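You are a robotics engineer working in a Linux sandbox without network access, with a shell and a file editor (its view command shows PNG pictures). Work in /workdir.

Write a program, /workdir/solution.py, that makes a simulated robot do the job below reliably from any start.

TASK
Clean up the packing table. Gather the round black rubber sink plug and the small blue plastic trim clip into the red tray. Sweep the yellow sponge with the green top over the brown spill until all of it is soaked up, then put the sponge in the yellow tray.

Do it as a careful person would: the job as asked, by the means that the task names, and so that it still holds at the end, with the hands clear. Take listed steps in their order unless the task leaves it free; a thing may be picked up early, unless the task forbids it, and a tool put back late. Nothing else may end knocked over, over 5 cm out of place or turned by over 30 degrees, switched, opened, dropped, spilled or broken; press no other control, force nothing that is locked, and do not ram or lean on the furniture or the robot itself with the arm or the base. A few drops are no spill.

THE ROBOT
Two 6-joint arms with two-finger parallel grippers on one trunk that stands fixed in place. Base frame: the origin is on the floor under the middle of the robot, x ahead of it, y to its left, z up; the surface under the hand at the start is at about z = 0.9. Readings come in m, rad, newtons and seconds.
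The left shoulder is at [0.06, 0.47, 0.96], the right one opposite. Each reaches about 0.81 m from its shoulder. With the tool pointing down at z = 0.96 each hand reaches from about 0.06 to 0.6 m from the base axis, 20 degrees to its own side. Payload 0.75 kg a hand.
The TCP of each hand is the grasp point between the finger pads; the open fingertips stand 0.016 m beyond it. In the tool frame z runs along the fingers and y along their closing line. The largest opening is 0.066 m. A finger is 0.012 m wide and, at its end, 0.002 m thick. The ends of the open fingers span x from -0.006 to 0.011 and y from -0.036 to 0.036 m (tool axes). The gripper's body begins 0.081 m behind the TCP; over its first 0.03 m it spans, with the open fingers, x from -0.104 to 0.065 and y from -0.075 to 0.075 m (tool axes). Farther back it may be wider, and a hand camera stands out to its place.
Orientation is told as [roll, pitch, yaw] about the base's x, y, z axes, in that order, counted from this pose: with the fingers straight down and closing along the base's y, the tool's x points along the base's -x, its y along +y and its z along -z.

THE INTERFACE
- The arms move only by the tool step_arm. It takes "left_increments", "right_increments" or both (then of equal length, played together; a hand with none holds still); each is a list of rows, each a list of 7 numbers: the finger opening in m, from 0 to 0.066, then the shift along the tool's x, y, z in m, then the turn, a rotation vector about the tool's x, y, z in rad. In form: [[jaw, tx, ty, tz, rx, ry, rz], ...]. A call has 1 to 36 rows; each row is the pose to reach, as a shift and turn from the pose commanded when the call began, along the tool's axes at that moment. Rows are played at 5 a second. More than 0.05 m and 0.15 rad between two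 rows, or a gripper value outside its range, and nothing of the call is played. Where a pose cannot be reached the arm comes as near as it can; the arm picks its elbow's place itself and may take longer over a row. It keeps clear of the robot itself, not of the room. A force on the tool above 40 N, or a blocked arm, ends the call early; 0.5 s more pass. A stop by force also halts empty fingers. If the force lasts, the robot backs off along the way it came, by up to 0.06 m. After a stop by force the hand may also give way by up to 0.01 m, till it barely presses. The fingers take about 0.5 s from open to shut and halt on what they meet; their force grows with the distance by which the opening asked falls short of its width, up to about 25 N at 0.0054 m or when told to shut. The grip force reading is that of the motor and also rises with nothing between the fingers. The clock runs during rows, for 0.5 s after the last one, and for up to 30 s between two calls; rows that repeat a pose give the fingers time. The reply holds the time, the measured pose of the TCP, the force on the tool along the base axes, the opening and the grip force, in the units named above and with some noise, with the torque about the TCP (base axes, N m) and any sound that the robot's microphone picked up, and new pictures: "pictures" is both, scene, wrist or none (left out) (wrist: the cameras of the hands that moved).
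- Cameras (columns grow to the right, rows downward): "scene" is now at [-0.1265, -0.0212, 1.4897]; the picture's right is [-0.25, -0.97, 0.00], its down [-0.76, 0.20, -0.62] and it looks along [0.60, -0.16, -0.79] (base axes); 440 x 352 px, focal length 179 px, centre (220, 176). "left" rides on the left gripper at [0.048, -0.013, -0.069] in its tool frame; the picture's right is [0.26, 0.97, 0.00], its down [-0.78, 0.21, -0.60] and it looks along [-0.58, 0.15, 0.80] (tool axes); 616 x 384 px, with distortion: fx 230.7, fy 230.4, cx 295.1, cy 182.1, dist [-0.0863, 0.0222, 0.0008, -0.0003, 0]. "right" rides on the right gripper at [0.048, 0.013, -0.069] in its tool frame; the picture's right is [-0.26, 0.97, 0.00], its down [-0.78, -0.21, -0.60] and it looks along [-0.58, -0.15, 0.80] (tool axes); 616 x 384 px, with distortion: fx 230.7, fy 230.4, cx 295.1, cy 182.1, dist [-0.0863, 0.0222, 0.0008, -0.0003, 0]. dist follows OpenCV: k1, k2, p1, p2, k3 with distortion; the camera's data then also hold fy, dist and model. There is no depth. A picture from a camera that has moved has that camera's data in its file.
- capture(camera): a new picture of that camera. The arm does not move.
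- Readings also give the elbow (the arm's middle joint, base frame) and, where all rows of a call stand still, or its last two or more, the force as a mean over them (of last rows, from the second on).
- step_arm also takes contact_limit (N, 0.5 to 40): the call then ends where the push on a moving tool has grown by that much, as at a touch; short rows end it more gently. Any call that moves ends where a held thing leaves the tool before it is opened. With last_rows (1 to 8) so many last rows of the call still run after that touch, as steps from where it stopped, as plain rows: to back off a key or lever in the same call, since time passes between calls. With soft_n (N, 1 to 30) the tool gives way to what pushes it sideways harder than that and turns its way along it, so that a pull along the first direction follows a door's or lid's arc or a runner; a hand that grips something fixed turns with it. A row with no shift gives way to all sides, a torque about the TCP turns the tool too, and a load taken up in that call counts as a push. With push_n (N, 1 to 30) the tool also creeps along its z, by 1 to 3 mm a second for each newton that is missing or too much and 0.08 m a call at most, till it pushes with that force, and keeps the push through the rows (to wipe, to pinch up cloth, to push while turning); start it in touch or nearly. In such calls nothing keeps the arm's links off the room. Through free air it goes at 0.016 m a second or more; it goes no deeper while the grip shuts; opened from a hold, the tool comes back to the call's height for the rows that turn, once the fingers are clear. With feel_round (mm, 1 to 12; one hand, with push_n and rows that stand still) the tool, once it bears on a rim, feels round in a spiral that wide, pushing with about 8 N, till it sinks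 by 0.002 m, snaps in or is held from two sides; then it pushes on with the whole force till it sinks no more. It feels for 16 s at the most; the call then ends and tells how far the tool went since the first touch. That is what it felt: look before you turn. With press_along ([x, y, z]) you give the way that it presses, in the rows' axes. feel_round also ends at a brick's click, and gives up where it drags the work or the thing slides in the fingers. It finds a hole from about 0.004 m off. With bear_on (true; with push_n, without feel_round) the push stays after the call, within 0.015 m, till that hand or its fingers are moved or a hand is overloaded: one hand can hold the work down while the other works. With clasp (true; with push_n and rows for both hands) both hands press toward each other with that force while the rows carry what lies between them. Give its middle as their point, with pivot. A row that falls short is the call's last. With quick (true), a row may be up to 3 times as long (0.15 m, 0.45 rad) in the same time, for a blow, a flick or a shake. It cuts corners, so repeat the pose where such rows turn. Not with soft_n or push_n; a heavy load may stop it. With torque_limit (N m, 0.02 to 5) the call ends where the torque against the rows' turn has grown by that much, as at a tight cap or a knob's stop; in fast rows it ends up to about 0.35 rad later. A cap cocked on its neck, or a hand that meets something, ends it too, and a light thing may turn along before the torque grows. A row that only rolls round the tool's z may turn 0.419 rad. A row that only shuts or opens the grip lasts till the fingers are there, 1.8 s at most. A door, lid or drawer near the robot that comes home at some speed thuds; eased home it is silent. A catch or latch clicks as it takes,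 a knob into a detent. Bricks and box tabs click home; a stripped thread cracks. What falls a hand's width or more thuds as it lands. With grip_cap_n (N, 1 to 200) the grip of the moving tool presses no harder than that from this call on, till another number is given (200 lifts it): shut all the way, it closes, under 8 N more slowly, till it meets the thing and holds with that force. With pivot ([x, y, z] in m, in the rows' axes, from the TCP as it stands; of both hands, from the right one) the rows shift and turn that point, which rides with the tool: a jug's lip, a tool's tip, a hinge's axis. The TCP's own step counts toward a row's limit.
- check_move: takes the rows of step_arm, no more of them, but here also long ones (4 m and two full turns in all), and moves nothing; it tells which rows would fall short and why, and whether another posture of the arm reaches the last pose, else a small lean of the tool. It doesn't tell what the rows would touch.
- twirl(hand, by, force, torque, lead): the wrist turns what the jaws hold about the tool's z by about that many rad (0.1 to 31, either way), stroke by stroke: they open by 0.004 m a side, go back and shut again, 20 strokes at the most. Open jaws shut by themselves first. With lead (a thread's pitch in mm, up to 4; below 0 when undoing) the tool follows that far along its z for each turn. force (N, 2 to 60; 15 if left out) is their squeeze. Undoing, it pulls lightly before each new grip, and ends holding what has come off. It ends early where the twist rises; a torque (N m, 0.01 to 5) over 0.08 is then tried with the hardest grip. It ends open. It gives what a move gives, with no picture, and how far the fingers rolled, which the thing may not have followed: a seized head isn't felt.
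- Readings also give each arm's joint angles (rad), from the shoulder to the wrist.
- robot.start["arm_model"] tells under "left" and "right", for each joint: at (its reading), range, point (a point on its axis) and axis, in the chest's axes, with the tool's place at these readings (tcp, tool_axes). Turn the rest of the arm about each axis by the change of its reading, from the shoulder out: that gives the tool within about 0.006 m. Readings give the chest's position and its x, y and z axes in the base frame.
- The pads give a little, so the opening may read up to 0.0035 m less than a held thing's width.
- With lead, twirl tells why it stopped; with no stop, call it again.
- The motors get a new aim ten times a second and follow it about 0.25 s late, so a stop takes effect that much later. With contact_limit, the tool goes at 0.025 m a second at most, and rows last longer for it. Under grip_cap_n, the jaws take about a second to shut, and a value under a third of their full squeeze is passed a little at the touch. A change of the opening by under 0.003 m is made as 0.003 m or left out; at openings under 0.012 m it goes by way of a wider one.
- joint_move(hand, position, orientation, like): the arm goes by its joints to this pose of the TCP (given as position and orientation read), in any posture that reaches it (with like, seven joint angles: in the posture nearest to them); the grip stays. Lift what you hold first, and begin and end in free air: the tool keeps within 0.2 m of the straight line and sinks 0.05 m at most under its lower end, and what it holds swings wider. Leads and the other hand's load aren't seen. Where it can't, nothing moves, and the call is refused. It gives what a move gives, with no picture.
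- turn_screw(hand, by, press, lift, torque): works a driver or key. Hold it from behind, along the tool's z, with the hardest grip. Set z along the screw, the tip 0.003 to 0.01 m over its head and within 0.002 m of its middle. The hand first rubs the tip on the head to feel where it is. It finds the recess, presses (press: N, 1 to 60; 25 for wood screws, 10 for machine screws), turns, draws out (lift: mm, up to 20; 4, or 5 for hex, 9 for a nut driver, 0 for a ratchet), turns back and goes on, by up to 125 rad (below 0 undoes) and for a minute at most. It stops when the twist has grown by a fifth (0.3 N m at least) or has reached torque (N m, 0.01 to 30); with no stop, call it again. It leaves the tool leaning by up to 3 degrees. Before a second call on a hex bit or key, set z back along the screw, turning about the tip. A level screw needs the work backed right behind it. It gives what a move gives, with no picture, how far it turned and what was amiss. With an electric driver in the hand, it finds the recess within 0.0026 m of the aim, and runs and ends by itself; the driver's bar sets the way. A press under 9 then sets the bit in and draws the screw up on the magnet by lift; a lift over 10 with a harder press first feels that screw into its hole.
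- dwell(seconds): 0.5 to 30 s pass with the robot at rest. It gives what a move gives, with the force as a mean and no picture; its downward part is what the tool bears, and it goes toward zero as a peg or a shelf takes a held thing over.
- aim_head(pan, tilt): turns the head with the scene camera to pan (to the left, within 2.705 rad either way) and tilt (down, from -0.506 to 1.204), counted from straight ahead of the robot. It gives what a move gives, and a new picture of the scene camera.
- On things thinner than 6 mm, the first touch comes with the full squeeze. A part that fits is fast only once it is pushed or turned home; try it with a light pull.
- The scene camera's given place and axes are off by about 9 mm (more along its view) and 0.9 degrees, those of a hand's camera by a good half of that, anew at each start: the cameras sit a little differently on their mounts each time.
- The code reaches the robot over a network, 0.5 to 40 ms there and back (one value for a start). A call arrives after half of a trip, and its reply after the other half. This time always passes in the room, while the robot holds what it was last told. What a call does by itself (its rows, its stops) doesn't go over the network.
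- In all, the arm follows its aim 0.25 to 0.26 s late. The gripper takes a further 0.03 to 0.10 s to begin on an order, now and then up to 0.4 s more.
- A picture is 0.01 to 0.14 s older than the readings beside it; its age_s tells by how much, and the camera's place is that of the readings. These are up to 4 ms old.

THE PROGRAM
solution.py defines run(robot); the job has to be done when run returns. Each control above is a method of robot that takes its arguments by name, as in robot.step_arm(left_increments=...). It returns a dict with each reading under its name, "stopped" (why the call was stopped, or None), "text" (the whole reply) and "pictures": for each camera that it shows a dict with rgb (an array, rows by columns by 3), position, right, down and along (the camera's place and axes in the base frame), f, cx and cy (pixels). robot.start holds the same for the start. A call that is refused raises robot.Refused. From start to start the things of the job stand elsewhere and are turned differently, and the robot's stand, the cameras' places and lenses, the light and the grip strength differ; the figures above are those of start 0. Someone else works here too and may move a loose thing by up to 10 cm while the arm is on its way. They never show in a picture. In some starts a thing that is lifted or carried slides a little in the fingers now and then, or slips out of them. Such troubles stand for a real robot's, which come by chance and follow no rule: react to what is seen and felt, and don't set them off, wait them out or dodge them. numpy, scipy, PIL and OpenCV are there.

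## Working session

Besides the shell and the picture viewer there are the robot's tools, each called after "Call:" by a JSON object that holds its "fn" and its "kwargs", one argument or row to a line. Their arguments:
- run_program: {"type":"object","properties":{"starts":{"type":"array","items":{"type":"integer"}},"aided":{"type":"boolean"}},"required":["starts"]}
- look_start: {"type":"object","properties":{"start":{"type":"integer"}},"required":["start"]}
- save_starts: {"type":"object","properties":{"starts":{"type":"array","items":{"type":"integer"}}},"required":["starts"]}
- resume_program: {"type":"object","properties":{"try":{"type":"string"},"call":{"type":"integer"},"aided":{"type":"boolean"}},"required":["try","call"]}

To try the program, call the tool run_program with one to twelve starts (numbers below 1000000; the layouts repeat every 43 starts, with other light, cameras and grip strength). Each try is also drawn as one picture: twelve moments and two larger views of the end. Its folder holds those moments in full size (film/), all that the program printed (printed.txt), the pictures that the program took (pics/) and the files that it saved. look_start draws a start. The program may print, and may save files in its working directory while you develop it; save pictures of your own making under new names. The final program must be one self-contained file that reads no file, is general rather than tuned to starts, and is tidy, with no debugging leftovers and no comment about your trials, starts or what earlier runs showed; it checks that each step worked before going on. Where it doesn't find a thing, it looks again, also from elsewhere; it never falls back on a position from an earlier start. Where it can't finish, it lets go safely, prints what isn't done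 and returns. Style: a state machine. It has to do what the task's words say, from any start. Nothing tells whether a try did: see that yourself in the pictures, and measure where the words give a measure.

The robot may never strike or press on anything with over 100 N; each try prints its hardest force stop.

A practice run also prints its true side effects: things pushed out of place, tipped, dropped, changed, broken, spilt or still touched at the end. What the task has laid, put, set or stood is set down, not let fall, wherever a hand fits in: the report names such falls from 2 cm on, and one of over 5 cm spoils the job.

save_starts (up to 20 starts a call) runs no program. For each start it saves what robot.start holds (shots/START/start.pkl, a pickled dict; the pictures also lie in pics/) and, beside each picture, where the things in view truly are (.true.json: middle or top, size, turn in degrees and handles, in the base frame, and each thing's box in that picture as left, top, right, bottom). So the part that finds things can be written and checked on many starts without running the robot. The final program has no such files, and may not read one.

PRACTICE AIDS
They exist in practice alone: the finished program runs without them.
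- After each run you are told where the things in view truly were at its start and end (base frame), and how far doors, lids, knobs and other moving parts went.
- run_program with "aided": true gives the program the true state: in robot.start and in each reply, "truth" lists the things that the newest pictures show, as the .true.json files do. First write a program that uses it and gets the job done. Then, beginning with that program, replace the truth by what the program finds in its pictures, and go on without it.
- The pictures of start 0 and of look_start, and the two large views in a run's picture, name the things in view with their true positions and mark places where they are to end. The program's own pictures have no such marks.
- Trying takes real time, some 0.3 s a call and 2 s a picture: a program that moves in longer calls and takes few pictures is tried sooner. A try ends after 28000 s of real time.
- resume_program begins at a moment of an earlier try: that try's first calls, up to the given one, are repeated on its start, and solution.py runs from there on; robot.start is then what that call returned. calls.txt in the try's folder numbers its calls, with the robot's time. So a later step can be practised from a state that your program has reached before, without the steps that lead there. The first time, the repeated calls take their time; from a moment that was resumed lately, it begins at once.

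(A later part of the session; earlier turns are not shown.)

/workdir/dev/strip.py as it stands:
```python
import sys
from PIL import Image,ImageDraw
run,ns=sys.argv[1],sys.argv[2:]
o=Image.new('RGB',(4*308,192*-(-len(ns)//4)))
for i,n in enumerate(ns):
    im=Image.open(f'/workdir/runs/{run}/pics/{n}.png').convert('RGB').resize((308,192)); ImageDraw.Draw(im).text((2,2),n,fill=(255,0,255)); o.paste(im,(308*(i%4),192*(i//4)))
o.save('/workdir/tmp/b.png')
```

Call:
{"fn": "run_program", "kwargs": {
  "starts": [724,725,726,727,728,729,730,731,732,733,734,735]
}}

```text
start 724: the program ran to its end; ended at 314 s after 171 calls; force stops 0; side effects: none; picture: runs/095_start724/film.png
truly, at the start (base frame, m): parts tray middle [0.399, 0.143, 0.92], turned 71.0 degrees; sink plug middle [0.702, 0.27, 0.91], turned 37.0 degrees; sponge middle [0.496, -0.196, 0.916]; parts tray middle [0.571, -0.054, 0.915], turned 166.0 degrees; brake pad box middle [0.43, -0.35, 0.937], turned -86.0 degrees
truly, at the end (base frame, m): trim clip middle [0.41, 0.173, 0.913], turned 76.0 degrees; parts tray middle [0.407, 0.143, 0.92], turned 71.0 degrees; sink plug middle [0.404, 0.125, 0.914], turned -6.0 degrees; sponge middle [0.573, -0.052, 0.92]; parts tray middle [0.571, -0.054, 0.915], turned 166.0 degrees; fuel filter box middle [0.43, -0.53, 0.97], turned -98.0 degrees; brake pad box middle [0.43, -0.35, 0.937], turned -86.0 degrees; parts tray middle [0.42, -0.75, 0.93], turned -90.0 degrees
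truly, parts that move: top packing table drawer slides from 0 (shut) to 336 (open) mm: 0 at the start, 0 to 0 on the way, 0 at the end; scanner clear key slides from 0 (shut) to 4 (open) mm: -0 at the start, -0 to -0 on the way, -0 at the end; second packing table drawer slides from 0 (shut) to 336 (open) mm: 0 at the start, 0 to 0 on the way, 0 at the end
PICK_PART: the trim clip is not where it was
The job is done.

start 725: the program ran to its end; ended at 298 s after 164 calls; force stops 0; side effects: none; picture: runs/095_start725/film.png
truly, at the start (base frame, m): trim clip middle [0.266, 0.105, 0.909], turned 52.0 degrees; parts tray middle [0.413, 0.03, 0.92], turned 97.0 degrees; sink plug middle [0.448, 0.176, 0.91], turned 90.0 degrees; sponge middle [0.378, -0.299, 0.916]; parts tray middle [0.566, -0.132, 0.915], turned 82.0 degrees; brake pad box middle [0.38, -0.45, 0.937], turned -86.0 degrees
truly, at the end (base frame, m): trim clip middle [0.403, 0.06, 0.913], turned 104.0 degrees; parts tray middle [0.408, 0.035, 0.92], turned 98.0 degrees; sink plug middle [0.427, 0.019, 0.914], turned 84.0 degrees; sponge middle [0.568, -0.134, 0.92]; parts tray middle [0.566, -0.132, 0.915], turned 82.0 degrees; brake pad box middle [0.38, -0.45, 0.937], turned -86.0 degrees; fuel filter box middle [0.38, -0.63, 0.97], turned -98.0 degrees
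truly, parts that move: top packing table drawer slides from 0 (shut) to 336 (open) mm: 0 at the start, 0 to 0 on the way, 0 at the end; scanner clear key slides from 0 (shut) to 4 (open) mm: -0 at the start, -0 to -0 on the way, -0 at the end; second packing table drawer slides from 0 (shut) to 336 (open) mm: 0 at the start, 0 to 0 on the way, 0 at the end
The job is done.

start 726: the program ran to its end; ended at 263 s after 141 calls; force stops 0; side effects: none; picture: runs/095_start726/film.png
truly, at the start (base frame, m): trim clip middle [0.339, 0.298, 0.909], turned 84.0 degrees; parts tray middle [0.321, 0.141, 0.92], turned 12.0 degrees; sink plug middle [0.563, 0.221, 0.91], turned 111.0 degrees; sponge middle [0.305, -0.153, 0.916]; parts tray middle [0.515, -0.116, 0.915], turned -42.0 degrees; brake pad box middle [0.38, -0.35, 0.937], turned -86.0 degrees
truly, at the end (base frame, m): trim clip middle [0.305, 0.167, 0.913], turned 100.0 degrees; parts tray middle [0.317, 0.142, 0.92], turned 12.0 degrees; sink plug middle [0.321, 0.123, 0.914], turned 57.0 degrees; sponge middle [0.515, -0.118, 0.92]; parts tray middle [0.515, -0.116, 0.915], turned -41.0 degrees; fuel filter box middle [0.38, -0.53, 0.97], turned -98.0 degrees; brake pad box middle [0.38, -0.35, 0.937], turned -86.0 degrees; parts tray middle [0.37, -0.75, 0.93], turned -90.0 degrees
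truly, parts that move: top packing table drawer slides from 0 (shut) to 336 (open) mm: 0 at the start, 0 to 0 on the way, 0 at the end; second packing table drawer slides from 0 (shut) to 336 (open) mm: 0 at the start, 0 to 0 on the way, 0 at the end
The job is done.

start 727: the program ran to its end; ended at 293 s after 166 calls; force stops 0; side effects: none; picture: runs/095_start727/film.png
truly, at the start (base frame, m): trim clip middle [0.362, 0.194, 0.909], turned 67.0 degrees; parts tray middle [0.362, 0.021, 0.92], turned 159.0 degrees; sink plug middle [0.613, 0.011, 0.91], turned 56.0 degrees; sponge middle [0.431, -0.292, 0.916]; parts tray middle [0.623, -0.203, 0.915], turned -75.0 degrees; brake pad box middle [0.38, -0.45, 0.937], turned -86.0 degrees
truly, at the end (base frame, m): trim clip middle [0.341, 0.039, 0.913], turned 169.0 degrees; parts tray middle [0.365, 0.022, 0.92], turned 159.0 degrees; sink plug middle [0.374, 0.011, 0.914], turned 36.0 degrees; sponge middle [0.626, -0.206, 0.92]; parts tray middle [0.623, -0.203, 0.915], turned -75.0 degrees; brake pad box middle [0.38, -0.45, 0.937], turned -86.0 degrees; fuel filter box middle [0.38, -0.63, 0.97], turned -98.0 degrees
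truly, parts that move: top packing table drawer slides from 0 (shut) to 336 (open) mm: 0 at the start, 0 to 0 on the way, 0 at the end; scanner clear key slides from 0 (shut) to 4 (open) mm: -0 at the start, -0 to -0 on the way, -0 at the end; second packing table drawer slides from 0 (shut) to 336 (open) mm: 0 at the start, 0 to 0 on the way, 0 at the end
The job is done.

start 728: the program ran to its end; ended at 272 s after 147 calls; force stops 0; side effects: none; picture: runs/095_start728/film.png
truly, at the start (base frame, m): parts tray middle [0.367, 0.086, 0.92], turned 12.0 degrees; sink plug middle [0.58, 0.087, 0.91], turned -142.0 degrees; sponge middle [0.294, -0.191, 0.916]; parts tray middle [0.583, -0.155, 0.915], turned 3.0 degrees; brake pad box middle [0.38, -0.4, 0.937], turned -86.0 degrees
truly, at the end (base frame, m): trim clip middle [0.355, 0.109, 0.913], turned 102.0 degrees; parts tray middle [0.365, 0.085, 0.92], turned 12.0 degrees; sink plug middle [0.386, 0.071, 0.914], turned -140.0 degrees; sponge middle [0.584, -0.16, 0.92]; parts tray middle [0.583, -0.155, 0.915], turned 3.0 degrees; fuel filter box middle [0.38, -0.58, 0.97], turned -98.0 degrees; brake pad box middle [0.38, -0.4, 0.937], turned -86.0 degrees; parts tray middle [0.37, -0.8, 0.93], turned -90.0 degrees
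truly, parts that move: top packing table drawer slides from 0 (shut) to 336 (open) mm: 0 at the start, 0 to 0 on the way, 0 at the end; scanner clear key slides from 0 (shut) to 4 (open) mm: -0 at the start, -0 to -0 on the way, -0 at the end; second packing table drawer slides from 0 (shut) to 336 (open) mm: 0 at the start, 0 to 0 on the way, 0 at the end
The job is done.

start 729: the program ran to its end; ended at 276 s after 153 calls; force stops 0; side effects: none; picture: runs/095_start729/film.png
truly, at the start (base frame, m): trim clip middle [0.479, 0.26, 0.909], turned 141.0 degrees; parts tray middle [0.497, -0.013, 0.92], turned -171.0 degrees; sink plug middle [0.598, 0.211, 0.91], turned -150.0 degrees; sponge middle [0.317, -0.284, 0.916]; parts tray middle [0.513, -0.251, 0.915], turned 22.0 degrees; brake pad box middle [0.38, -0.45, 0.937], turned -86.0 degrees
truly, at the end (base frame, m): trim clip middle [0.491, 0.013, 0.913], turned 108.0 degrees; parts tray middle [0.503, -0.006, 0.92], turned -171.0 degrees; sink plug middle [0.523, -0.023, 0.914], turned -179.0 degrees; sponge middle [0.511, -0.25, 0.92]; parts tray middle [0.513, -0.251, 0.915], turned 22.0 degrees; brake pad box middle [0.38, -0.45, 0.937], turned -86.0 degrees; fuel filter box middle [0.38, -0.63, 0.97], turned -98.0 degrees
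truly, parts that move: top packing table drawer slides from 0 (shut) to 336 (open) mm: 0 at the start, 0 to 0 on the way, 0 at the end; scanner clear key slides from 0 (shut) to 4 (open) mm: -0 at the start, -0 to -0 on the way, -0 at the end; second packing table drawer slides from 0 (shut) to 336 (open) mm: 0 at the start, 0 to 0 on the way, 0 at the end
The job is done.

start 730: the program ran to its end; ended at 269 s after 139 calls; force stops 0; side effects: none; picture: runs/095_start730/film.png
truly, at the start (base frame, m): trim clip middle [0.288, 0.197, 0.909], turned 97.0 degrees; parts tray middle [0.462, 0.088, 0.92], turned -62.0 degrees; sink plug middle [0.523, 0.228, 0.91], turned 94.0 degrees; sponge middle [0.349, -0.249, 0.916]; parts tray middle [0.594, -0.166, 0.915], turned -162.0 degrees; brake pad box middle [0.38, -0.45, 0.937], turned -86.0 degrees
truly, at the end (base frame, m): trim clip middle [0.445, 0.105, 0.913], turned 113.0 degrees; parts tray middle [0.459, 0.083, 0.92], turned -63.0 degrees; sink plug middle [0.488, 0.076, 0.914], turned 108.0 degrees; sponge middle [0.598, -0.167, 0.92]; parts tray middle [0.594, -0.166, 0.915], turned -162.0 degrees; brake pad box middle [0.38, -0.45, 0.937], turned -86.0 degrees; fuel filter box middle [0.38, -0.63, 0.97], turned -98.0 degrees
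truly, parts that move: top packing table drawer slides from 0 (shut) to 336 (open) mm: 0 at the start, 0 to 0 on the way, 0 at the end; second packing table drawer slides from 0 (shut) to 336 (open) mm: 0 at the start, 0 to 0 on the way, 0 at the end
The job is done.

start 731: the program ran to its end; ended at 296 s after 163 calls; force stops 0; side effects: none; picture: runs/095_start731/film.png
truly, at the start (base frame, m): trim clip middle [0.487, 0.243, 0.909], turned -3.0 degrees; parts tray middle [0.317, 0.02, 0.92], turned 177.0 degrees; sink plug middle [0.507, 0.098, 0.91], turned 132.0 degrees; sponge middle [0.404, -0.312, 0.916]; parts tray middle [0.637, -0.13, 0.915], turned -99.0 degrees; brake pad box middle [0.38, -0.45, 0.937], turned -86.0 degrees
truly, at the end (base frame, m): parts tray middle [0.318, 0.02, 0.92], turned 177.0 degrees; sink plug middle [0.337, -0.001, 0.914], turned 122.0 degrees; sponge middle [0.639, -0.131, 0.92]; parts tray middle [0.638, -0.13, 0.915], turned -99.0 degrees; brake pad box middle [0.38, -0.45, 0.937], turned -86.0 degrees; fuel filter box middle [0.38, -0.63, 0.97], turned -98.0 degrees
truly, parts that move: top packing table drawer slides from 0 (shut) to 336 (open) mm: 0 at the start, 0 to 0 on the way, 0 at the end; scanner clear key slides from 0 (shut) to 4 (open) mm: -0 at the start, -0 to -0 on the way, -0 at the end; second packing table drawer slides from 0 (shut) to 336 (open) mm: 0 at the start, 0 to 0 on the way, 0 at the end
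The job is done.

start 732: the program ran to its end; ended at 300 s after 167 calls; force stops 0; side effects: none; picture: runs/095_start732/film.png
truly, at the start (base frame, m): trim clip middle [0.465, 0.32, 0.909], turned -179.0 degrees; parts tray middle [0.539, 0.078, 0.92], turned 39.0 degrees; sink plug middle [0.496, 0.253, 0.91], turned -90.0 degrees; sponge middle [0.421, -0.244, 0.916]; parts tray middle [0.622, -0.154, 0.915], turned -99.0 degrees; brake pad box middle [0.43, -0.4, 0.937], turned -86.0 degrees
truly, at the end (base frame, m): trim clip middle [0.518, 0.085, 0.913], turned 131.0 degrees; parts tray middle [0.536, 0.076, 0.92], turned 39.0 degrees; sink plug middle [0.564, 0.07, 0.914], turned -70.0 degrees; sponge middle [0.623, -0.152, 0.92]; parts tray middle [0.622, -0.154, 0.915], turned -99.0 degrees; fuel filter box middle [0.43, -0.58, 0.97], turned -98.0 degrees; brake pad box middle [0.43, -0.4, 0.937], turned -86.0 degrees; parts tray middle [0.42, -0.8, 0.93], turned -90.0 degrees
truly, parts that move: top packing table drawer slides from 0 (shut) to 336 (open) mm: 0 at the start, 0 to 0 on the way, 0 at the end; second packing table drawer slides from 0 (shut) to 336 (open) mm: 0 at the start, 0 to 0 on the way, 0 at the end
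PICK_PART: the trim clip is not where it was
The job is done.

start 733: the program ran to its end; ended at 278 s after 149 calls; force stops 0; side effects: none; picture: runs/095_start733/film.png
truly, at the start (base frame, m): trim clip middle [0.452, 0.233, 0.909], turned -128.0 degrees; parts tray middle [0.437, 0.016, 0.92], turned 168.0 degrees; sink plug middle [0.47, 0.154, 0.91], turned 16.0 degrees; sponge middle [0.356, -0.293, 0.916]; parts tray middle [0.604, -0.159, 0.915], turned -42.0 degrees; brake pad box middle [0.38, -0.45, 0.937], turned -86.0 degrees
truly, at the end (base frame, m): trim clip middle [0.416, 0.035, 0.913], turned 166.0 degrees; parts tray middle [0.439, 0.02, 0.92], turned 167.0 degrees; sink plug middle [0.456, 0.001, 0.914], turned -2.0 degrees; sponge middle [0.609, -0.161, 0.92]; parts tray middle [0.604, -0.159, 0.915], turned -43.0 degrees; brake pad box middle [0.38, -0.45, 0.937], turned -86.0 degrees; fuel filter box middle [0.38, -0.63, 0.97], turned -98.0 degrees
truly, parts that move: top packing table drawer slides from 0 (shut) to 336 (open) mm: 0 at the start, 0 to 0 on the way, 0 at the end; second packing table drawer slides from 0 (shut) to 336 (open) mm: 0 at the start, 0 to 0 on the way, 0 at the end
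The job is done.

start 734: the program ran to its end; ended at 282 s after 154 calls; force stops 0; side effects: none; picture: runs/095_start734/film.png
truly, at the start (base frame, m): trim clip middle [0.403, 0.346, 0.909], turned 179.0 degrees; parts tray middle [0.426, 0.131, 0.92], turned -27.0 degrees; sink plug middle [0.665, 0.199, 0.91], turned -20.0 degrees; sponge middle [0.319, -0.189, 0.916]; parts tray middle [0.617, -0.133, 0.915], turned -152.0 degrees; brake pad box middle [0.38, -0.4, 0.937], turned -86.0 degrees
truly, at the end (base frame, m): trim clip middle [0.407, 0.156, 0.913], turned 157.0 degrees; parts tray middle [0.428, 0.137, 0.92], turned -27.0 degrees; sink plug middle [0.435, 0.118, 0.914], turned -72.0 degrees; sponge middle [0.619, -0.133, 0.92]; parts tray middle [0.617, -0.133, 0.915], turned -152.0 degrees; fuel filter box middle [0.38, -0.58, 0.97], turned -98.0 degrees; brake pad box middle [0.38, -0.4, 0.937], turned -86.0 degrees; parts tray middle [0.37, -0.8, 0.93], turned -90.0 degrees
truly, parts that move: top packing table drawer slides from 0 (shut) to 336 (open) mm: 0 at the start, 0 to 0 on the way, 0 at the end; scanner clear key slides from 0 (shut) to 4 (open) mm: -0 at the start, -0 to -0 on the way, -0 at the end; second packing table drawer slides from 0 (shut) to 336 (open) mm: 0 at the start, 0 to 0 on the way, 0 at the end
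PICK_PART: the sink plug is not where it was
The job is done.

start 735: the program ran to its end; ended at 300 s after 173 calls; force stops 0; side effects: none; picture: runs/095_start735/film.png
truly, at the start (base frame, m): trim clip middle [0.366, 0.077, 0.909], turned -149.0 degrees; parts tray middle [0.538, -0.014, 0.92], turned 8.0 degrees; sink plug middle [0.579, 0.187, 0.91], turned 46.0 degrees; sponge middle [0.353, -0.273, 0.916]; parts tray middle [0.619, -0.206, 0.915], turned -33.0 degrees; brake pad box middle [0.43, -0.45, 0.937], turned -86.0 degrees
truly, at the end (base frame, m): trim clip middle [0.516, 0.006, 0.913], turned 124.0 degrees; parts tray middle [0.53, -0.005, 0.92], turned 13.0 degrees; sink plug middle [0.544, -0.027, 0.914], turned 15.0 degrees; sponge middle [0.618, -0.204, 0.92]; parts tray middle [0.619, -0.206, 0.915], turned -33.0 degrees; brake pad box middle [0.43, -0.45, 0.937], turned -86.0 degrees; fuel filter box middle [0.43, -0.63, 0.97], turned -98.0 degrees
truly, parts that move: top packing table drawer slides from 0 (shut) to 336 (open) mm: 0 at the start, 0 to 0 on the way, 0 at the end; second packing table drawer slides from 0 (shut) to 336 (open) mm: 0 at the start, 0 to 0 on the way, 0 at the end; scanner clear key slides from 0 (shut) to 4 (open) mm: -0 at the start, -0 to -0 on the way, -0 at the end
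The job is done.
```

```bash
cd /workdir && cat dev/checks2.py; python3 dev/checks2.py 095; python3 dev/trays.py 095
```

```text
import sys,glob,json,re,numpy as np
from PIL import Image,ImageDraw
tiles=[]
for d in sorted((d for r in sys.argv[1].split(',') for d in glob.glob(f'/workdir/runs/{r}_start*')),key=lambda d:int(d.split('start')[-1])):
    pics=sorted(glob.glob(d+'/pics/*.png')); name=lambda p:p.split('/')[-1][:-4]
    pos=lambda p:np.array(json.load(open(p[:-3]+'json'))['position'])
    lefts=[p for p in pics if 'left' in name(p)]; pair=None
    for s in [p for p in pics if 'scene' in name(p)][2:]:
        nxt=[p for p in pics if p>s][:2]
        if len(nxt)==2 and 'left' in name(nxt[0]) and 'right' in name(nxt[1]):
            same=[p for p in lefts if p>nxt[1] and np.linalg.norm(pos(p)-pos(nxt[0]))<0.04]
            if same: pair=(nxt[0],same[-1])
    if not pair: print('no pair',d); continue
    for p,t in zip(pair,('before','after')):
        im=Image.open(p).convert('RGB').crop((130,0,470,230)).resize((204,138)); ImageDraw.Draw(im).text((2,2),d.split('start')[-1]+' '+t,fill=(255,0,255)); tiles.append(im)
cols=6; out=Image.new('RGB',(204*cols,138*-(-len(tiles)//cols)))
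for i,t in enumerate(tiles): out.paste(t,(204*(i%cols),138*(i//cols)))
out.save('/workdir/tmp/a.png')
```

View /workdir/tmp/a.png

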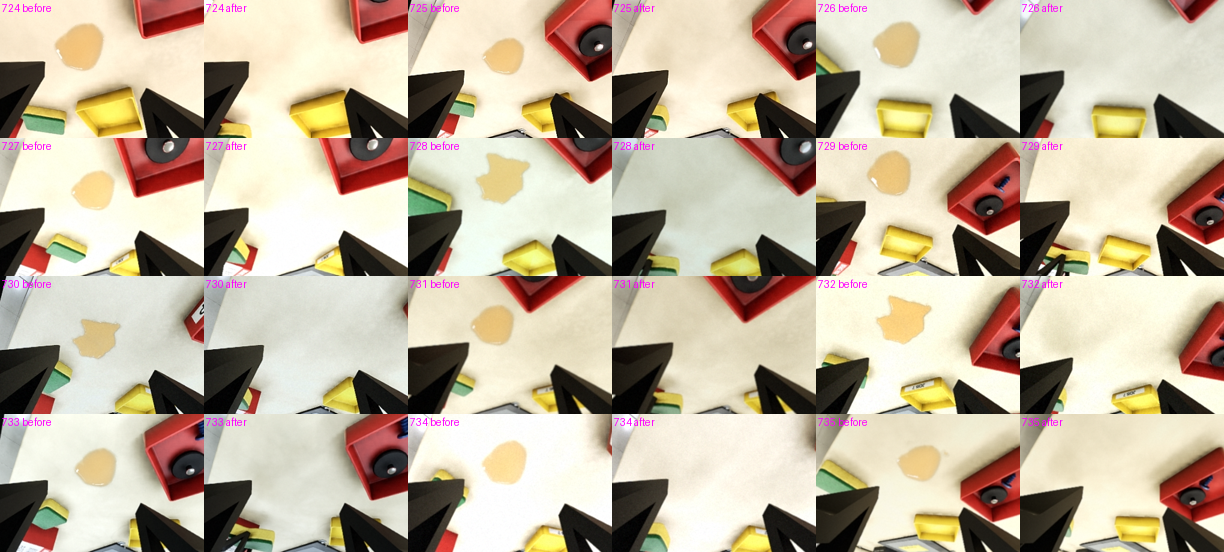

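View /workdir/tmp/b.png

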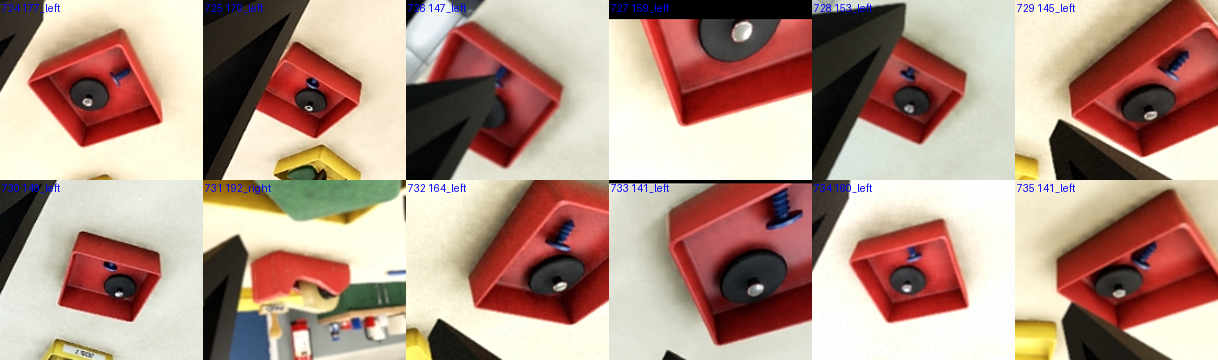

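```bash
cd /workdir && ls runs/095_start731/pics | grep png | sed -n 12,28p | tr '\n' ' '; python3 dev/strip.py 095_start731 $(ls runs/095_start731/pics | grep png | sed -n 17,24p | sed 's/.png//'); python3 dev/checks2.py 080,087,090
```

```text
040_left.png 041_left.png 042_left.png 044_left.png 045_left.png 047_left.png 059_left.png 076_left.png 079_right.png 080_right.png 082_left.png 084_right.png 086_scene.png 087_left.png 090_right.png 091_right.png 093_right.png no pair /workdir/runs/080_start458
```

View /workdir/tmp/b.png

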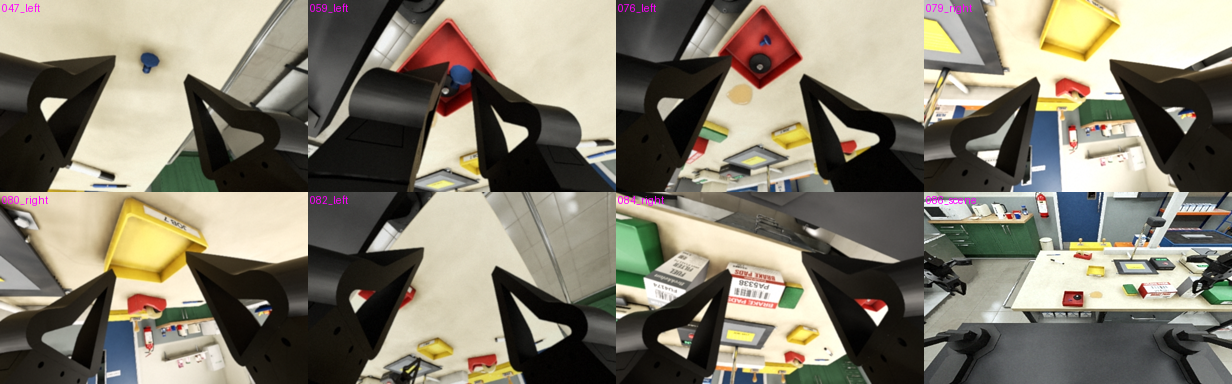

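View /workdir/tmp/a.png

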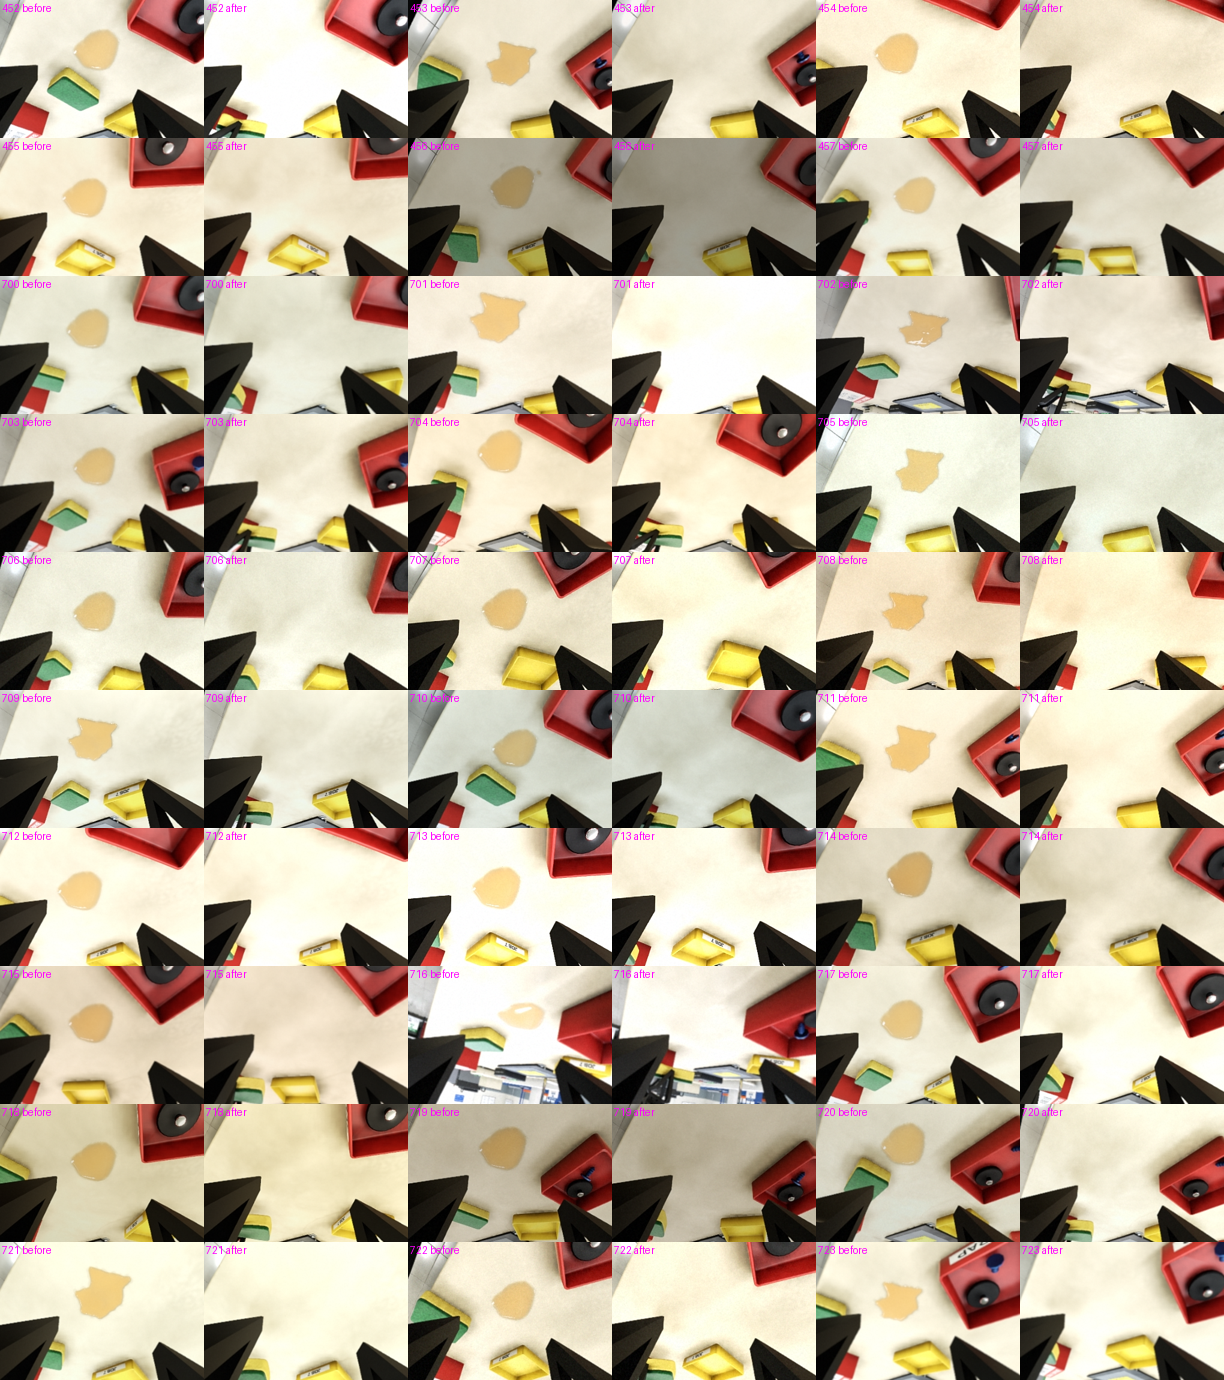

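Call:
{"fn": "run_program", "kwargs": {
  "starts": [736,737,738,739,740,741,742,743,744,745,746,747]
}}

```text
start 736: the program ran to its end; ended at 270 s after 147 calls; force stops 0; side effects: none; picture: runs/096_start736/film.png
truly, at the start (base frame, m): trim clip middle [0.381, 0.169, 0.909], turned -91.0 degrees; parts tray middle [0.427, 0.074, 0.92], turned -103.0 degrees; sink plug middle [0.463, 0.301, 0.91], turned -143.0 degrees; sponge middle [0.302, -0.181, 0.916]; parts tray middle [0.505, -0.204, 0.915], turned -43.0 degrees; brake pad box middle [0.38, -0.4, 0.937], turned -86.0 degrees
truly, at the end (base frame, m): trim clip middle [0.409, 0.087, 0.913], turned -26.0 degrees; parts tray middle [0.428, 0.076, 0.92], turned -103.0 degrees; sink plug middle [0.439, 0.057, 0.914], turned -179.0 degrees; sponge middle [0.505, -0.208, 0.92]; parts tray middle [0.505, -0.204, 0.915], turned -43.0 degrees; fuel filter box middle [0.38, -0.58, 0.97], turned -98.0 degrees; brake pad box middle [0.38, -0.4, 0.937], turned -86.0 degrees; parts tray middle [0.37, -0.8, 0.93], turned -90.0 degrees
truly, parts that move: top packing table drawer slides from 0 (shut) to 336 (open) mm: 0 at the start, 0 to 0 on the way, 0 at the end; scanner clear key slides from 0 (shut) to 4 (open) mm: -0 at the start, -0 to -0 on the way, -0 at the end; second packing table drawer slides from 0 (shut) to 336 (open) mm: 0 at the start, 0 to 0 on the way, 0 at the end
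The job is done.

start 737: the program ran to its end; ended at 331 s after 180 calls; force stops 0; side effects: none; picture: runs/096_start737/film.png
truly, at the start (base frame, m): trim clip middle [0.384, 0.262, 0.909], turned 12.0 degrees; parts tray middle [0.349, 0.16, 0.92], turned 175.0 degrees; sink plug middle [0.578, 0.256, 0.91], turned -68.0 degrees; sponge middle [0.388, -0.161, 0.916]; parts tray middle [0.596, -0.08, 0.915], turned -93.0 degrees; brake pad box middle [0.38, -0.35, 0.937], turned -86.0 degrees
truly, at the end (base frame, m): trim clip middle [0.328, 0.169, 0.913], turned -6.0 degrees; parts tray middle [0.351, 0.162, 0.92], turned 174.0 degrees; sink plug middle [0.367, 0.158, 0.914], turned -55.0 degrees; sponge middle [0.599, -0.078, 0.92]; parts tray middle [0.596, -0.08, 0.915], turned -93.0 degrees; fuel filter box middle [0.38, -0.53, 0.97], turned -98.0 degrees; brake pad box middle [0.38, -0.35, 0.937], turned -86.0 degrees; parts tray middle [0.37, -0.75, 0.93], turned -90.0 degrees
truly, parts that move: top packing table drawer slides from 0 (shut) to 336 (open) mm: 0 at the start, 0 to 0 on the way, 0 at the end; second packing table drawer slides from 0 (shut) to 336 (open) mm: 0 at the start, 0 to 0 on the way, 0 at the end; scanner clear key slides from 0 (shut) to 4 (open) mm: -0 at the start, -0 to -0 on the way, -0 at the end
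PICK_PART: the sink plug is not where it was
The job is done.

start 738: the program ran to its end; ended at 285 s after 152 calls; force stops 0; side effects: none; picture: runs/096_start738/film.png
truly, at the start (base frame, m): trim clip middle [0.378, 0.203, 0.909], turned 28.0 degrees; parts tray middle [0.472, 0.055, 0.92], turned 0.0 degrees; sink plug middle [0.526, 0.167, 0.91], turned -20.0 degrees; sponge middle [0.349, -0.264, 0.916]; parts tray middle [0.597, -0.155, 0.915], turned 10.0 degrees; brake pad box middle [0.38, -0.45, 0.937], turned -86.0 degrees
truly, at the end (base frame, m): trim clip middle [0.465, 0.072, 0.913], turned -92.0 degrees; parts tray middle [0.47, 0.057, 0.92], turned 0.0 degrees; sink plug middle [0.492, 0.038, 0.914], turned -37.0 degrees; sponge middle [0.596, -0.158, 0.92]; parts tray middle [0.597, -0.155, 0.915], turned 10.0 degrees; brake pad box middle [0.38, -0.45, 0.937], turned -86.0 degrees; fuel filter box middle [0.38, -0.63, 0.97], turned -98.0 degrees
truly, parts that move: top packing table drawer slides from 0 (shut) to 336 (open) mm: 0 at the start, 0 to 0 on the way, 0 at the end; second packing table drawer slides from 0 (shut) to 336 (open) mm: 0 at the start, 0 to 0 on the way, 0 at the end
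PICK_PART: the sink plug is not where it was
The job is done.

start 739: the program ran to its end; ended at 285 s after 161 calls; force stops 0; side effects: none; picture: runs/096_start739/film.png
truly, at the start (base frame, m): parts tray middle [0.476, 0.081, 0.92], turned -38.0 degrees; sink plug middle [0.665, 0.185, 0.91], turned 162.0 degrees; sponge middle [0.413, -0.248, 0.916]; parts tray middle [0.596, -0.099, 0.915], turned -81.0 degrees; brake pad box middle [0.43, -0.4, 0.937], turned -86.0 degrees
truly, at the end (base frame, m): trim clip middle [0.469, 0.097, 0.913], turned -24.0 degrees; parts tray middle [0.476, 0.078, 0.92], turned -37.0 degrees; sink plug middle [0.482, 0.054, 0.914], turned 107.0 degrees; sponge middle [0.598, -0.1, 0.92]; parts tray middle [0.596, -0.099, 0.915], turned -81.0 degrees; fuel filter box middle [0.43, -0.58, 0.97], turned -98.0 degrees; brake pad box middle [0.43, -0.4, 0.937], turned -86.0 degrees; parts tray middle [0.42, -0.8, 0.93], turned -90.0 degrees
truly, parts that move: top packing table drawer slides from 0 (shut) to 336 (open) mm: 0 at the start, 0 to 0 on the way, 0 at the end; second packing table drawer slides from 0 (shut) to 336 (open) mm: 0 at the start, 0 to 0 on the way, 0 at the end; scanner clear key slides from 0 (shut) to 4 (open) mm: -0 at the start, -0 to -0 on the way, -0 at the end
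The job is done.

start 740: the program ran to its end; ended at 297 s after 153 calls; force stops 0; side effects: none; picture: runs/096_start740/film.png
truly, at the start (base frame, m): trim clip middle [0.403, 0.127, 0.909], turned -127.0 degrees; parts tray middle [0.508, 0.049, 0.92], turned -53.0 degrees; sink plug middle [0.615, 0.261, 0.91], turned -48.0 degrees; sponge middle [0.496, -0.244, 0.916]; parts tray middle [0.637, -0.189, 0.915], turned 48.0 degrees; brake pad box middle [0.48, -0.45, 0.937], turned -86.0 degrees
truly, at the end (base frame, m): trim clip middle [0.49, 0.06, 0.913], turned -48.0 degrees; parts tray middle [0.505, 0.055, 0.92], turned -50.0 degrees; sink plug middle [0.529, 0.047, 0.914], turned -23.0 degrees; sponge middle [0.639, -0.183, 0.92]; parts tray middle [0.637, -0.189, 0.915], turned 47.0 degrees; brake pad box middle [0.48, -0.45, 0.937], turned -86.0 degrees; fuel filter box middle [0.48, -0.63, 0.97], turned -98.0 degrees
truly, parts that move: top packing table drawer slides from 0 (shut) to 336 (open) mm: 0 at the start, 0 to 0 on the way, 0 at the end; second packing table drawer slides from 0 (shut) to 336 (open) mm: 0 at the start, 0 to 0 on the way, 0 at the end
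PICK_PART: the sink plug is not where it was
The job is done.

start 741: the program ran to its end; ended at 276 s after 153 calls; force stops 0; side effects: none; picture: runs/096_start741/film.png
truly, at the start (base frame, m): trim clip middle [0.369, 0.324, 0.909], turned -165.0 degrees; parts tray middle [0.449, 0.218, 0.92], turned 36.0 degrees; sink plug middle [0.631, 0.24, 0.91], turned -68.0 degrees; sponge middle [0.409, -0.198, 0.916]; parts tray middle [0.568, -0.135, 0.915], turned -38.0 degrees; brake pad box middle [0.43, -0.35, 0.937], turned -86.0 degrees
truly, at the end (base frame, m): trim clip middle [0.436, 0.243, 0.913], turned 126.0 degrees; parts tray middle [0.452, 0.221, 0.92], turned 36.0 degrees; sink plug middle [0.472, 0.214, 0.914], turned -56.0 degrees; sponge middle [0.569, -0.137, 0.92]; parts tray middle [0.568, -0.135, 0.915], turned -38.0 degrees; fuel filter box middle [0.43, -0.53, 0.97], turned -98.0 degrees; brake pad box middle [0.43, -0.35, 0.937], turned -86.0 degrees; parts tray middle [0.42, -0.75, 0.93], turned -90.0 degrees
truly, parts that move: top packing table drawer slides from 0 (shut) to 336 (open) mm: 0 at the start, 0 to 0 on the way, 0 at the end; second packing table drawer slides from 0 (shut) to 336 (open) mm: 0 at the start, 0 to 0 on the way, 0 at the end; scanner clear key slides from 0 (shut) to 4 (open) mm: -0 at the start, -0 to -0 on the way, -0 at the end
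The job is done.

start 742: the program ran to its end; ended at 268 s after 144 calls; force stops 0; side effects: none; picture: runs/096_start742/film.png
truly, at the start (base frame, m): trim clip middle [0.481, 0.203, 0.909], turned 24.0 degrees; parts tray middle [0.45, 0.096, 0.92], turned 90.0 degrees; sink plug middle [0.66, 0.209, 0.91], turned -61.0 degrees; sponge middle [0.403, -0.212, 0.916]; parts tray middle [0.553, -0.172, 0.915], turned -75.0 degrees; brake pad box middle [0.43, -0.4, 0.937], turned -86.0 degrees
truly, at the end (base frame, m): trim clip middle [0.432, 0.109, 0.913], turned -6.0 degrees; parts tray middle [0.448, 0.101, 0.92], turned 90.0 degrees; sink plug middle [0.466, 0.082, 0.914], turned -83.0 degrees; sponge middle [0.552, -0.173, 0.92]; parts tray middle [0.553, -0.172, 0.915], turned -75.0 degrees; fuel filter box middle [0.43, -0.58, 0.97], turned -98.0 degrees; brake pad box middle [0.43, -0.4, 0.937], turned -86.0 degrees; parts tray middle [0.42, -0.8, 0.93], turned -90.0 degrees
truly, parts that move: top packing table drawer slides from 0 (shut) to 336 (open) mm: 0 at the start, 0 to 0 on the way, 0 at the end; second packing table drawer slides from 0 (shut) to 336 (open) mm: 0 at the start, 0 to 0 on the way, 0 at the end
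The job is done.

start 743: the program ran to its end; ended at 323 s after 186 calls; force stops 0; side effects: none; picture: runs/096_start743/film.png
truly, at the start (base frame, m): trim clip middle [0.317, 0.248, 0.909], turned 75.0 degrees; parts tray middle [0.392, 0.039, 0.92], turned 125.0 degrees; sink plug middle [0.571, 0.037, 0.91], turned -6.0 degrees; sponge middle [0.368, -0.282, 0.916]; parts tray middle [0.597, -0.106, 0.915], turned 66.0 degrees; brake pad box middle [0.38, -0.45, 0.937], turned -86.0 degrees
truly, at the end (base frame, m): trim clip middle [0.373, 0.059, 0.913], turned 131.0 degrees; parts tray middle [0.391, 0.042, 0.92], turned 125.0 degrees; sink plug middle [0.411, 0.035, 0.914], turned 40.0 degrees; sponge middle [0.61, -0.022, 0.92]; parts tray middle [0.607, -0.018, 0.915], turned 64.0 degrees; brake pad box middle [0.38, -0.45, 0.937], turned -86.0 degrees; fuel filter box middle [0.38, -0.63, 0.97], turned -98.0 degrees
truly, parts that move: top packing table drawer slides from 0 (shut) to 336 (open) mm: 0 at the start, 0 to 0 on the way, 0 at the end; second packing table drawer slides from 0 (shut) to 336 (open) mm: 0 at the start, 0 to 0 on the way, 0 at the end
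FIND_TRAY: the yellow tray is not where it was
The job is done.

start 744: the program ran to its end; ended at 278 s after 149 calls; force stops 0; side effects: none; picture: runs/096_start744/film.png
truly, at the start (base frame, m): trim clip middle [0.262, 0.181, 0.909], turned -55.0 degrees; parts tray middle [0.382, 0.145, 0.92], turned 92.0 degrees; sink plug middle [0.51, 0.198, 0.91], turned -119.0 degrees; sponge middle [0.424, -0.292, 0.916]; parts tray middle [0.666, -0.196, 0.915], turned -8.0 degrees; brake pad box middle [0.38, -0.45, 0.937], turned -86.0 degrees
truly, at the end (base frame, m): trim clip middle [0.375, 0.156, 0.913], turned -82.0 degrees; parts tray middle [0.377, 0.144, 0.92], turned 94.0 degrees; sink plug middle [0.39, 0.119, 0.914], turned -133.0 degrees; sponge middle [0.667, -0.195, 0.92]; parts tray middle [0.665, -0.197, 0.915], turned -8.0 degrees; brake pad box middle [0.38, -0.45, 0.937], turned -86.0 degrees; fuel filter box middle [0.38, -0.63, 0.97], turned -98.0 degrees
truly, parts that move: top packing table drawer slides from 0 (shut) to 336 (open) mm: 0 at the start, 0 to 0 on the way, 0 at the end; scanner clear key slides from 0 (shut) to 4 (open) mm: -0 at the start, -0 to -0 on the way, -0 at the end; second packing table drawer slides from 0 (shut) to 336 (open) mm: 0 at the start, 0 to 0 on the way, 0 at the end
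The job is done.

start 745: the program ran to its end; ended at 280 s after 147 calls; force stops 0; side effects: none; picture: runs/096_start745/film.png
truly, at the start (base frame, m): trim clip middle [0.48, 0.131, 0.909], turned 108.0 degrees; parts tray middle [0.445, 0.023, 0.92], turned 80.0 degrees; sink plug middle [0.572, 0.09, 0.91], turned -57.0 degrees; sponge middle [0.426, -0.33, 0.916]; parts tray middle [0.646, -0.164, 0.915], turned 27.0 degrees
truly, at the end (base frame, m): trim clip middle [0.422, 0.033, 0.913], turned 174.0 degrees; parts tray middle [0.45, 0.025, 0.92], turned 80.0 degrees; sink plug middle [0.465, 0.005, 0.914], turned -30.0 degrees; sponge middle [0.649, -0.162, 0.92]; parts tray middle [0.646, -0.164, 0.915], turned 27.0 degrees; brake pad box middle [0.43, -0.5, 0.937], turned -86.0 degrees; fuel filter box middle [0.43, -0.68, 0.97], turned -98.0 degrees
truly, parts that move: top packing table drawer slides from 0 (shut) to 336 (open) mm: 0 at the start, 0 to 0 on the way, 0 at the end; second packing table drawer slides from 0 (shut) to 336 (open) mm: 0 at the start, 0 to 0 on the way, 0 at the end
The job is done.

start 746: the program ran to its end; ended at 274 s after 147 calls; force stops 0; side effects: none; picture: runs/096_start746/film.png
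truly, at the start (base frame, m): trim clip middle [0.352, 0.018, 0.909], turned -74.0 degrees; parts tray middle [0.465, 0.015, 0.92], turned 74.0 degrees; sink plug middle [0.545, 0.186, 0.91], turned 14.0 degrees; sponge middle [0.41, -0.262, 0.916]; parts tray middle [0.603, -0.182, 0.915], turned 117.0 degrees; brake pad box middle [0.38, -0.45, 0.937], turned -86.0 degrees
truly, at the end (base frame, m): trim clip middle [0.454, 0.022, 0.913], turned -25.0 degrees; parts tray middle [0.466, 0.014, 0.92], turned 74.0 degrees; sink plug middle [0.483, -0.01, 0.914], turned -17.0 degrees; sponge middle [0.602, -0.182, 0.92]; parts tray middle [0.603, -0.182, 0.915], turned 117.0 degrees; brake pad box middle [0.38, -0.45, 0.937], turned -86.0 degrees; fuel filter box middle [0.38, -0.63, 0.97], turned -98.0 degrees
truly, parts that move: top packing table drawer slides from 0 (shut) to 336 (open) mm: 0 at the start, 0 to 0 on the way, 0 at the end; second packing table drawer slides from 0 (shut) to 336 (open) mm: 0 at the start, 0 to 0 on the way, 0 at the end
The job is done.

start 747: the program ran to its end; ended at 298 s after 158 calls; force stops 0; side effects: none; picture: runs/096_start747/film.png
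truly, at the start (base frame, m): trim clip middle [0.493, 0.186, 0.909], turned 124.0 degrees; parts tray middle [0.378, 0.027, 0.92], turned 19.0 degrees; sink plug middle [0.563, 0.264, 0.91], turned -112.0 degrees; sponge middle [0.345, -0.261, 0.916]; parts tray middle [0.617, -0.16, 0.915], turned 160.0 degrees; brake pad box middle [0.38, -0.45, 0.937], turned -86.0 degrees
truly, at the end (base frame, m): trim clip middle [0.355, 0.053, 0.913], turned 107.0 degrees; parts tray middle [0.374, 0.03, 0.92], turned 18.0 degrees; sink plug middle [0.393, 0.016, 0.914], turned -118.0 degrees; sponge middle [0.619, -0.157, 0.92]; parts tray middle [0.617, -0.16, 0.915], turned 160.0 degrees; brake pad box middle [0.38, -0.45, 0.937], turned -86.0 degrees; fuel filter box middle [0.38, -0.63, 0.97], turned -98.0 degrees
truly, parts that move: top packing table drawer slides from 0 (shut) to 336 (open) mm: 0 at the start, 0 to 0 on the way, 0 at the end; second packing table drawer slides from 0 (shut) to 336 (open) mm: 0 at the start, 0 to 0 on the way, 0 at the end
PICK_PART: the fingers missed the trim clip
The job is done.
```

```bash
cd /workdir && python3 dev/checks2.py 096; ls runs/096_start747/pics | grep png | sed -n 12,28p | tr '\n' ' '; python3 dev/strip.py 096_start747 $(ls runs/096_start747/pics | grep png | sed -n 14,21p | sed 's/.png//')
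```

```text
044_left.png 046_left.png 047_left.png 049_left.png 050_left.png 052_left.png 067_left.png 068_left.png 070_left.png 071_left.png 084_left.png 099_left.png 102_right.png 104_right.png 105_left.png 109_scene.png 110_left.png 
```

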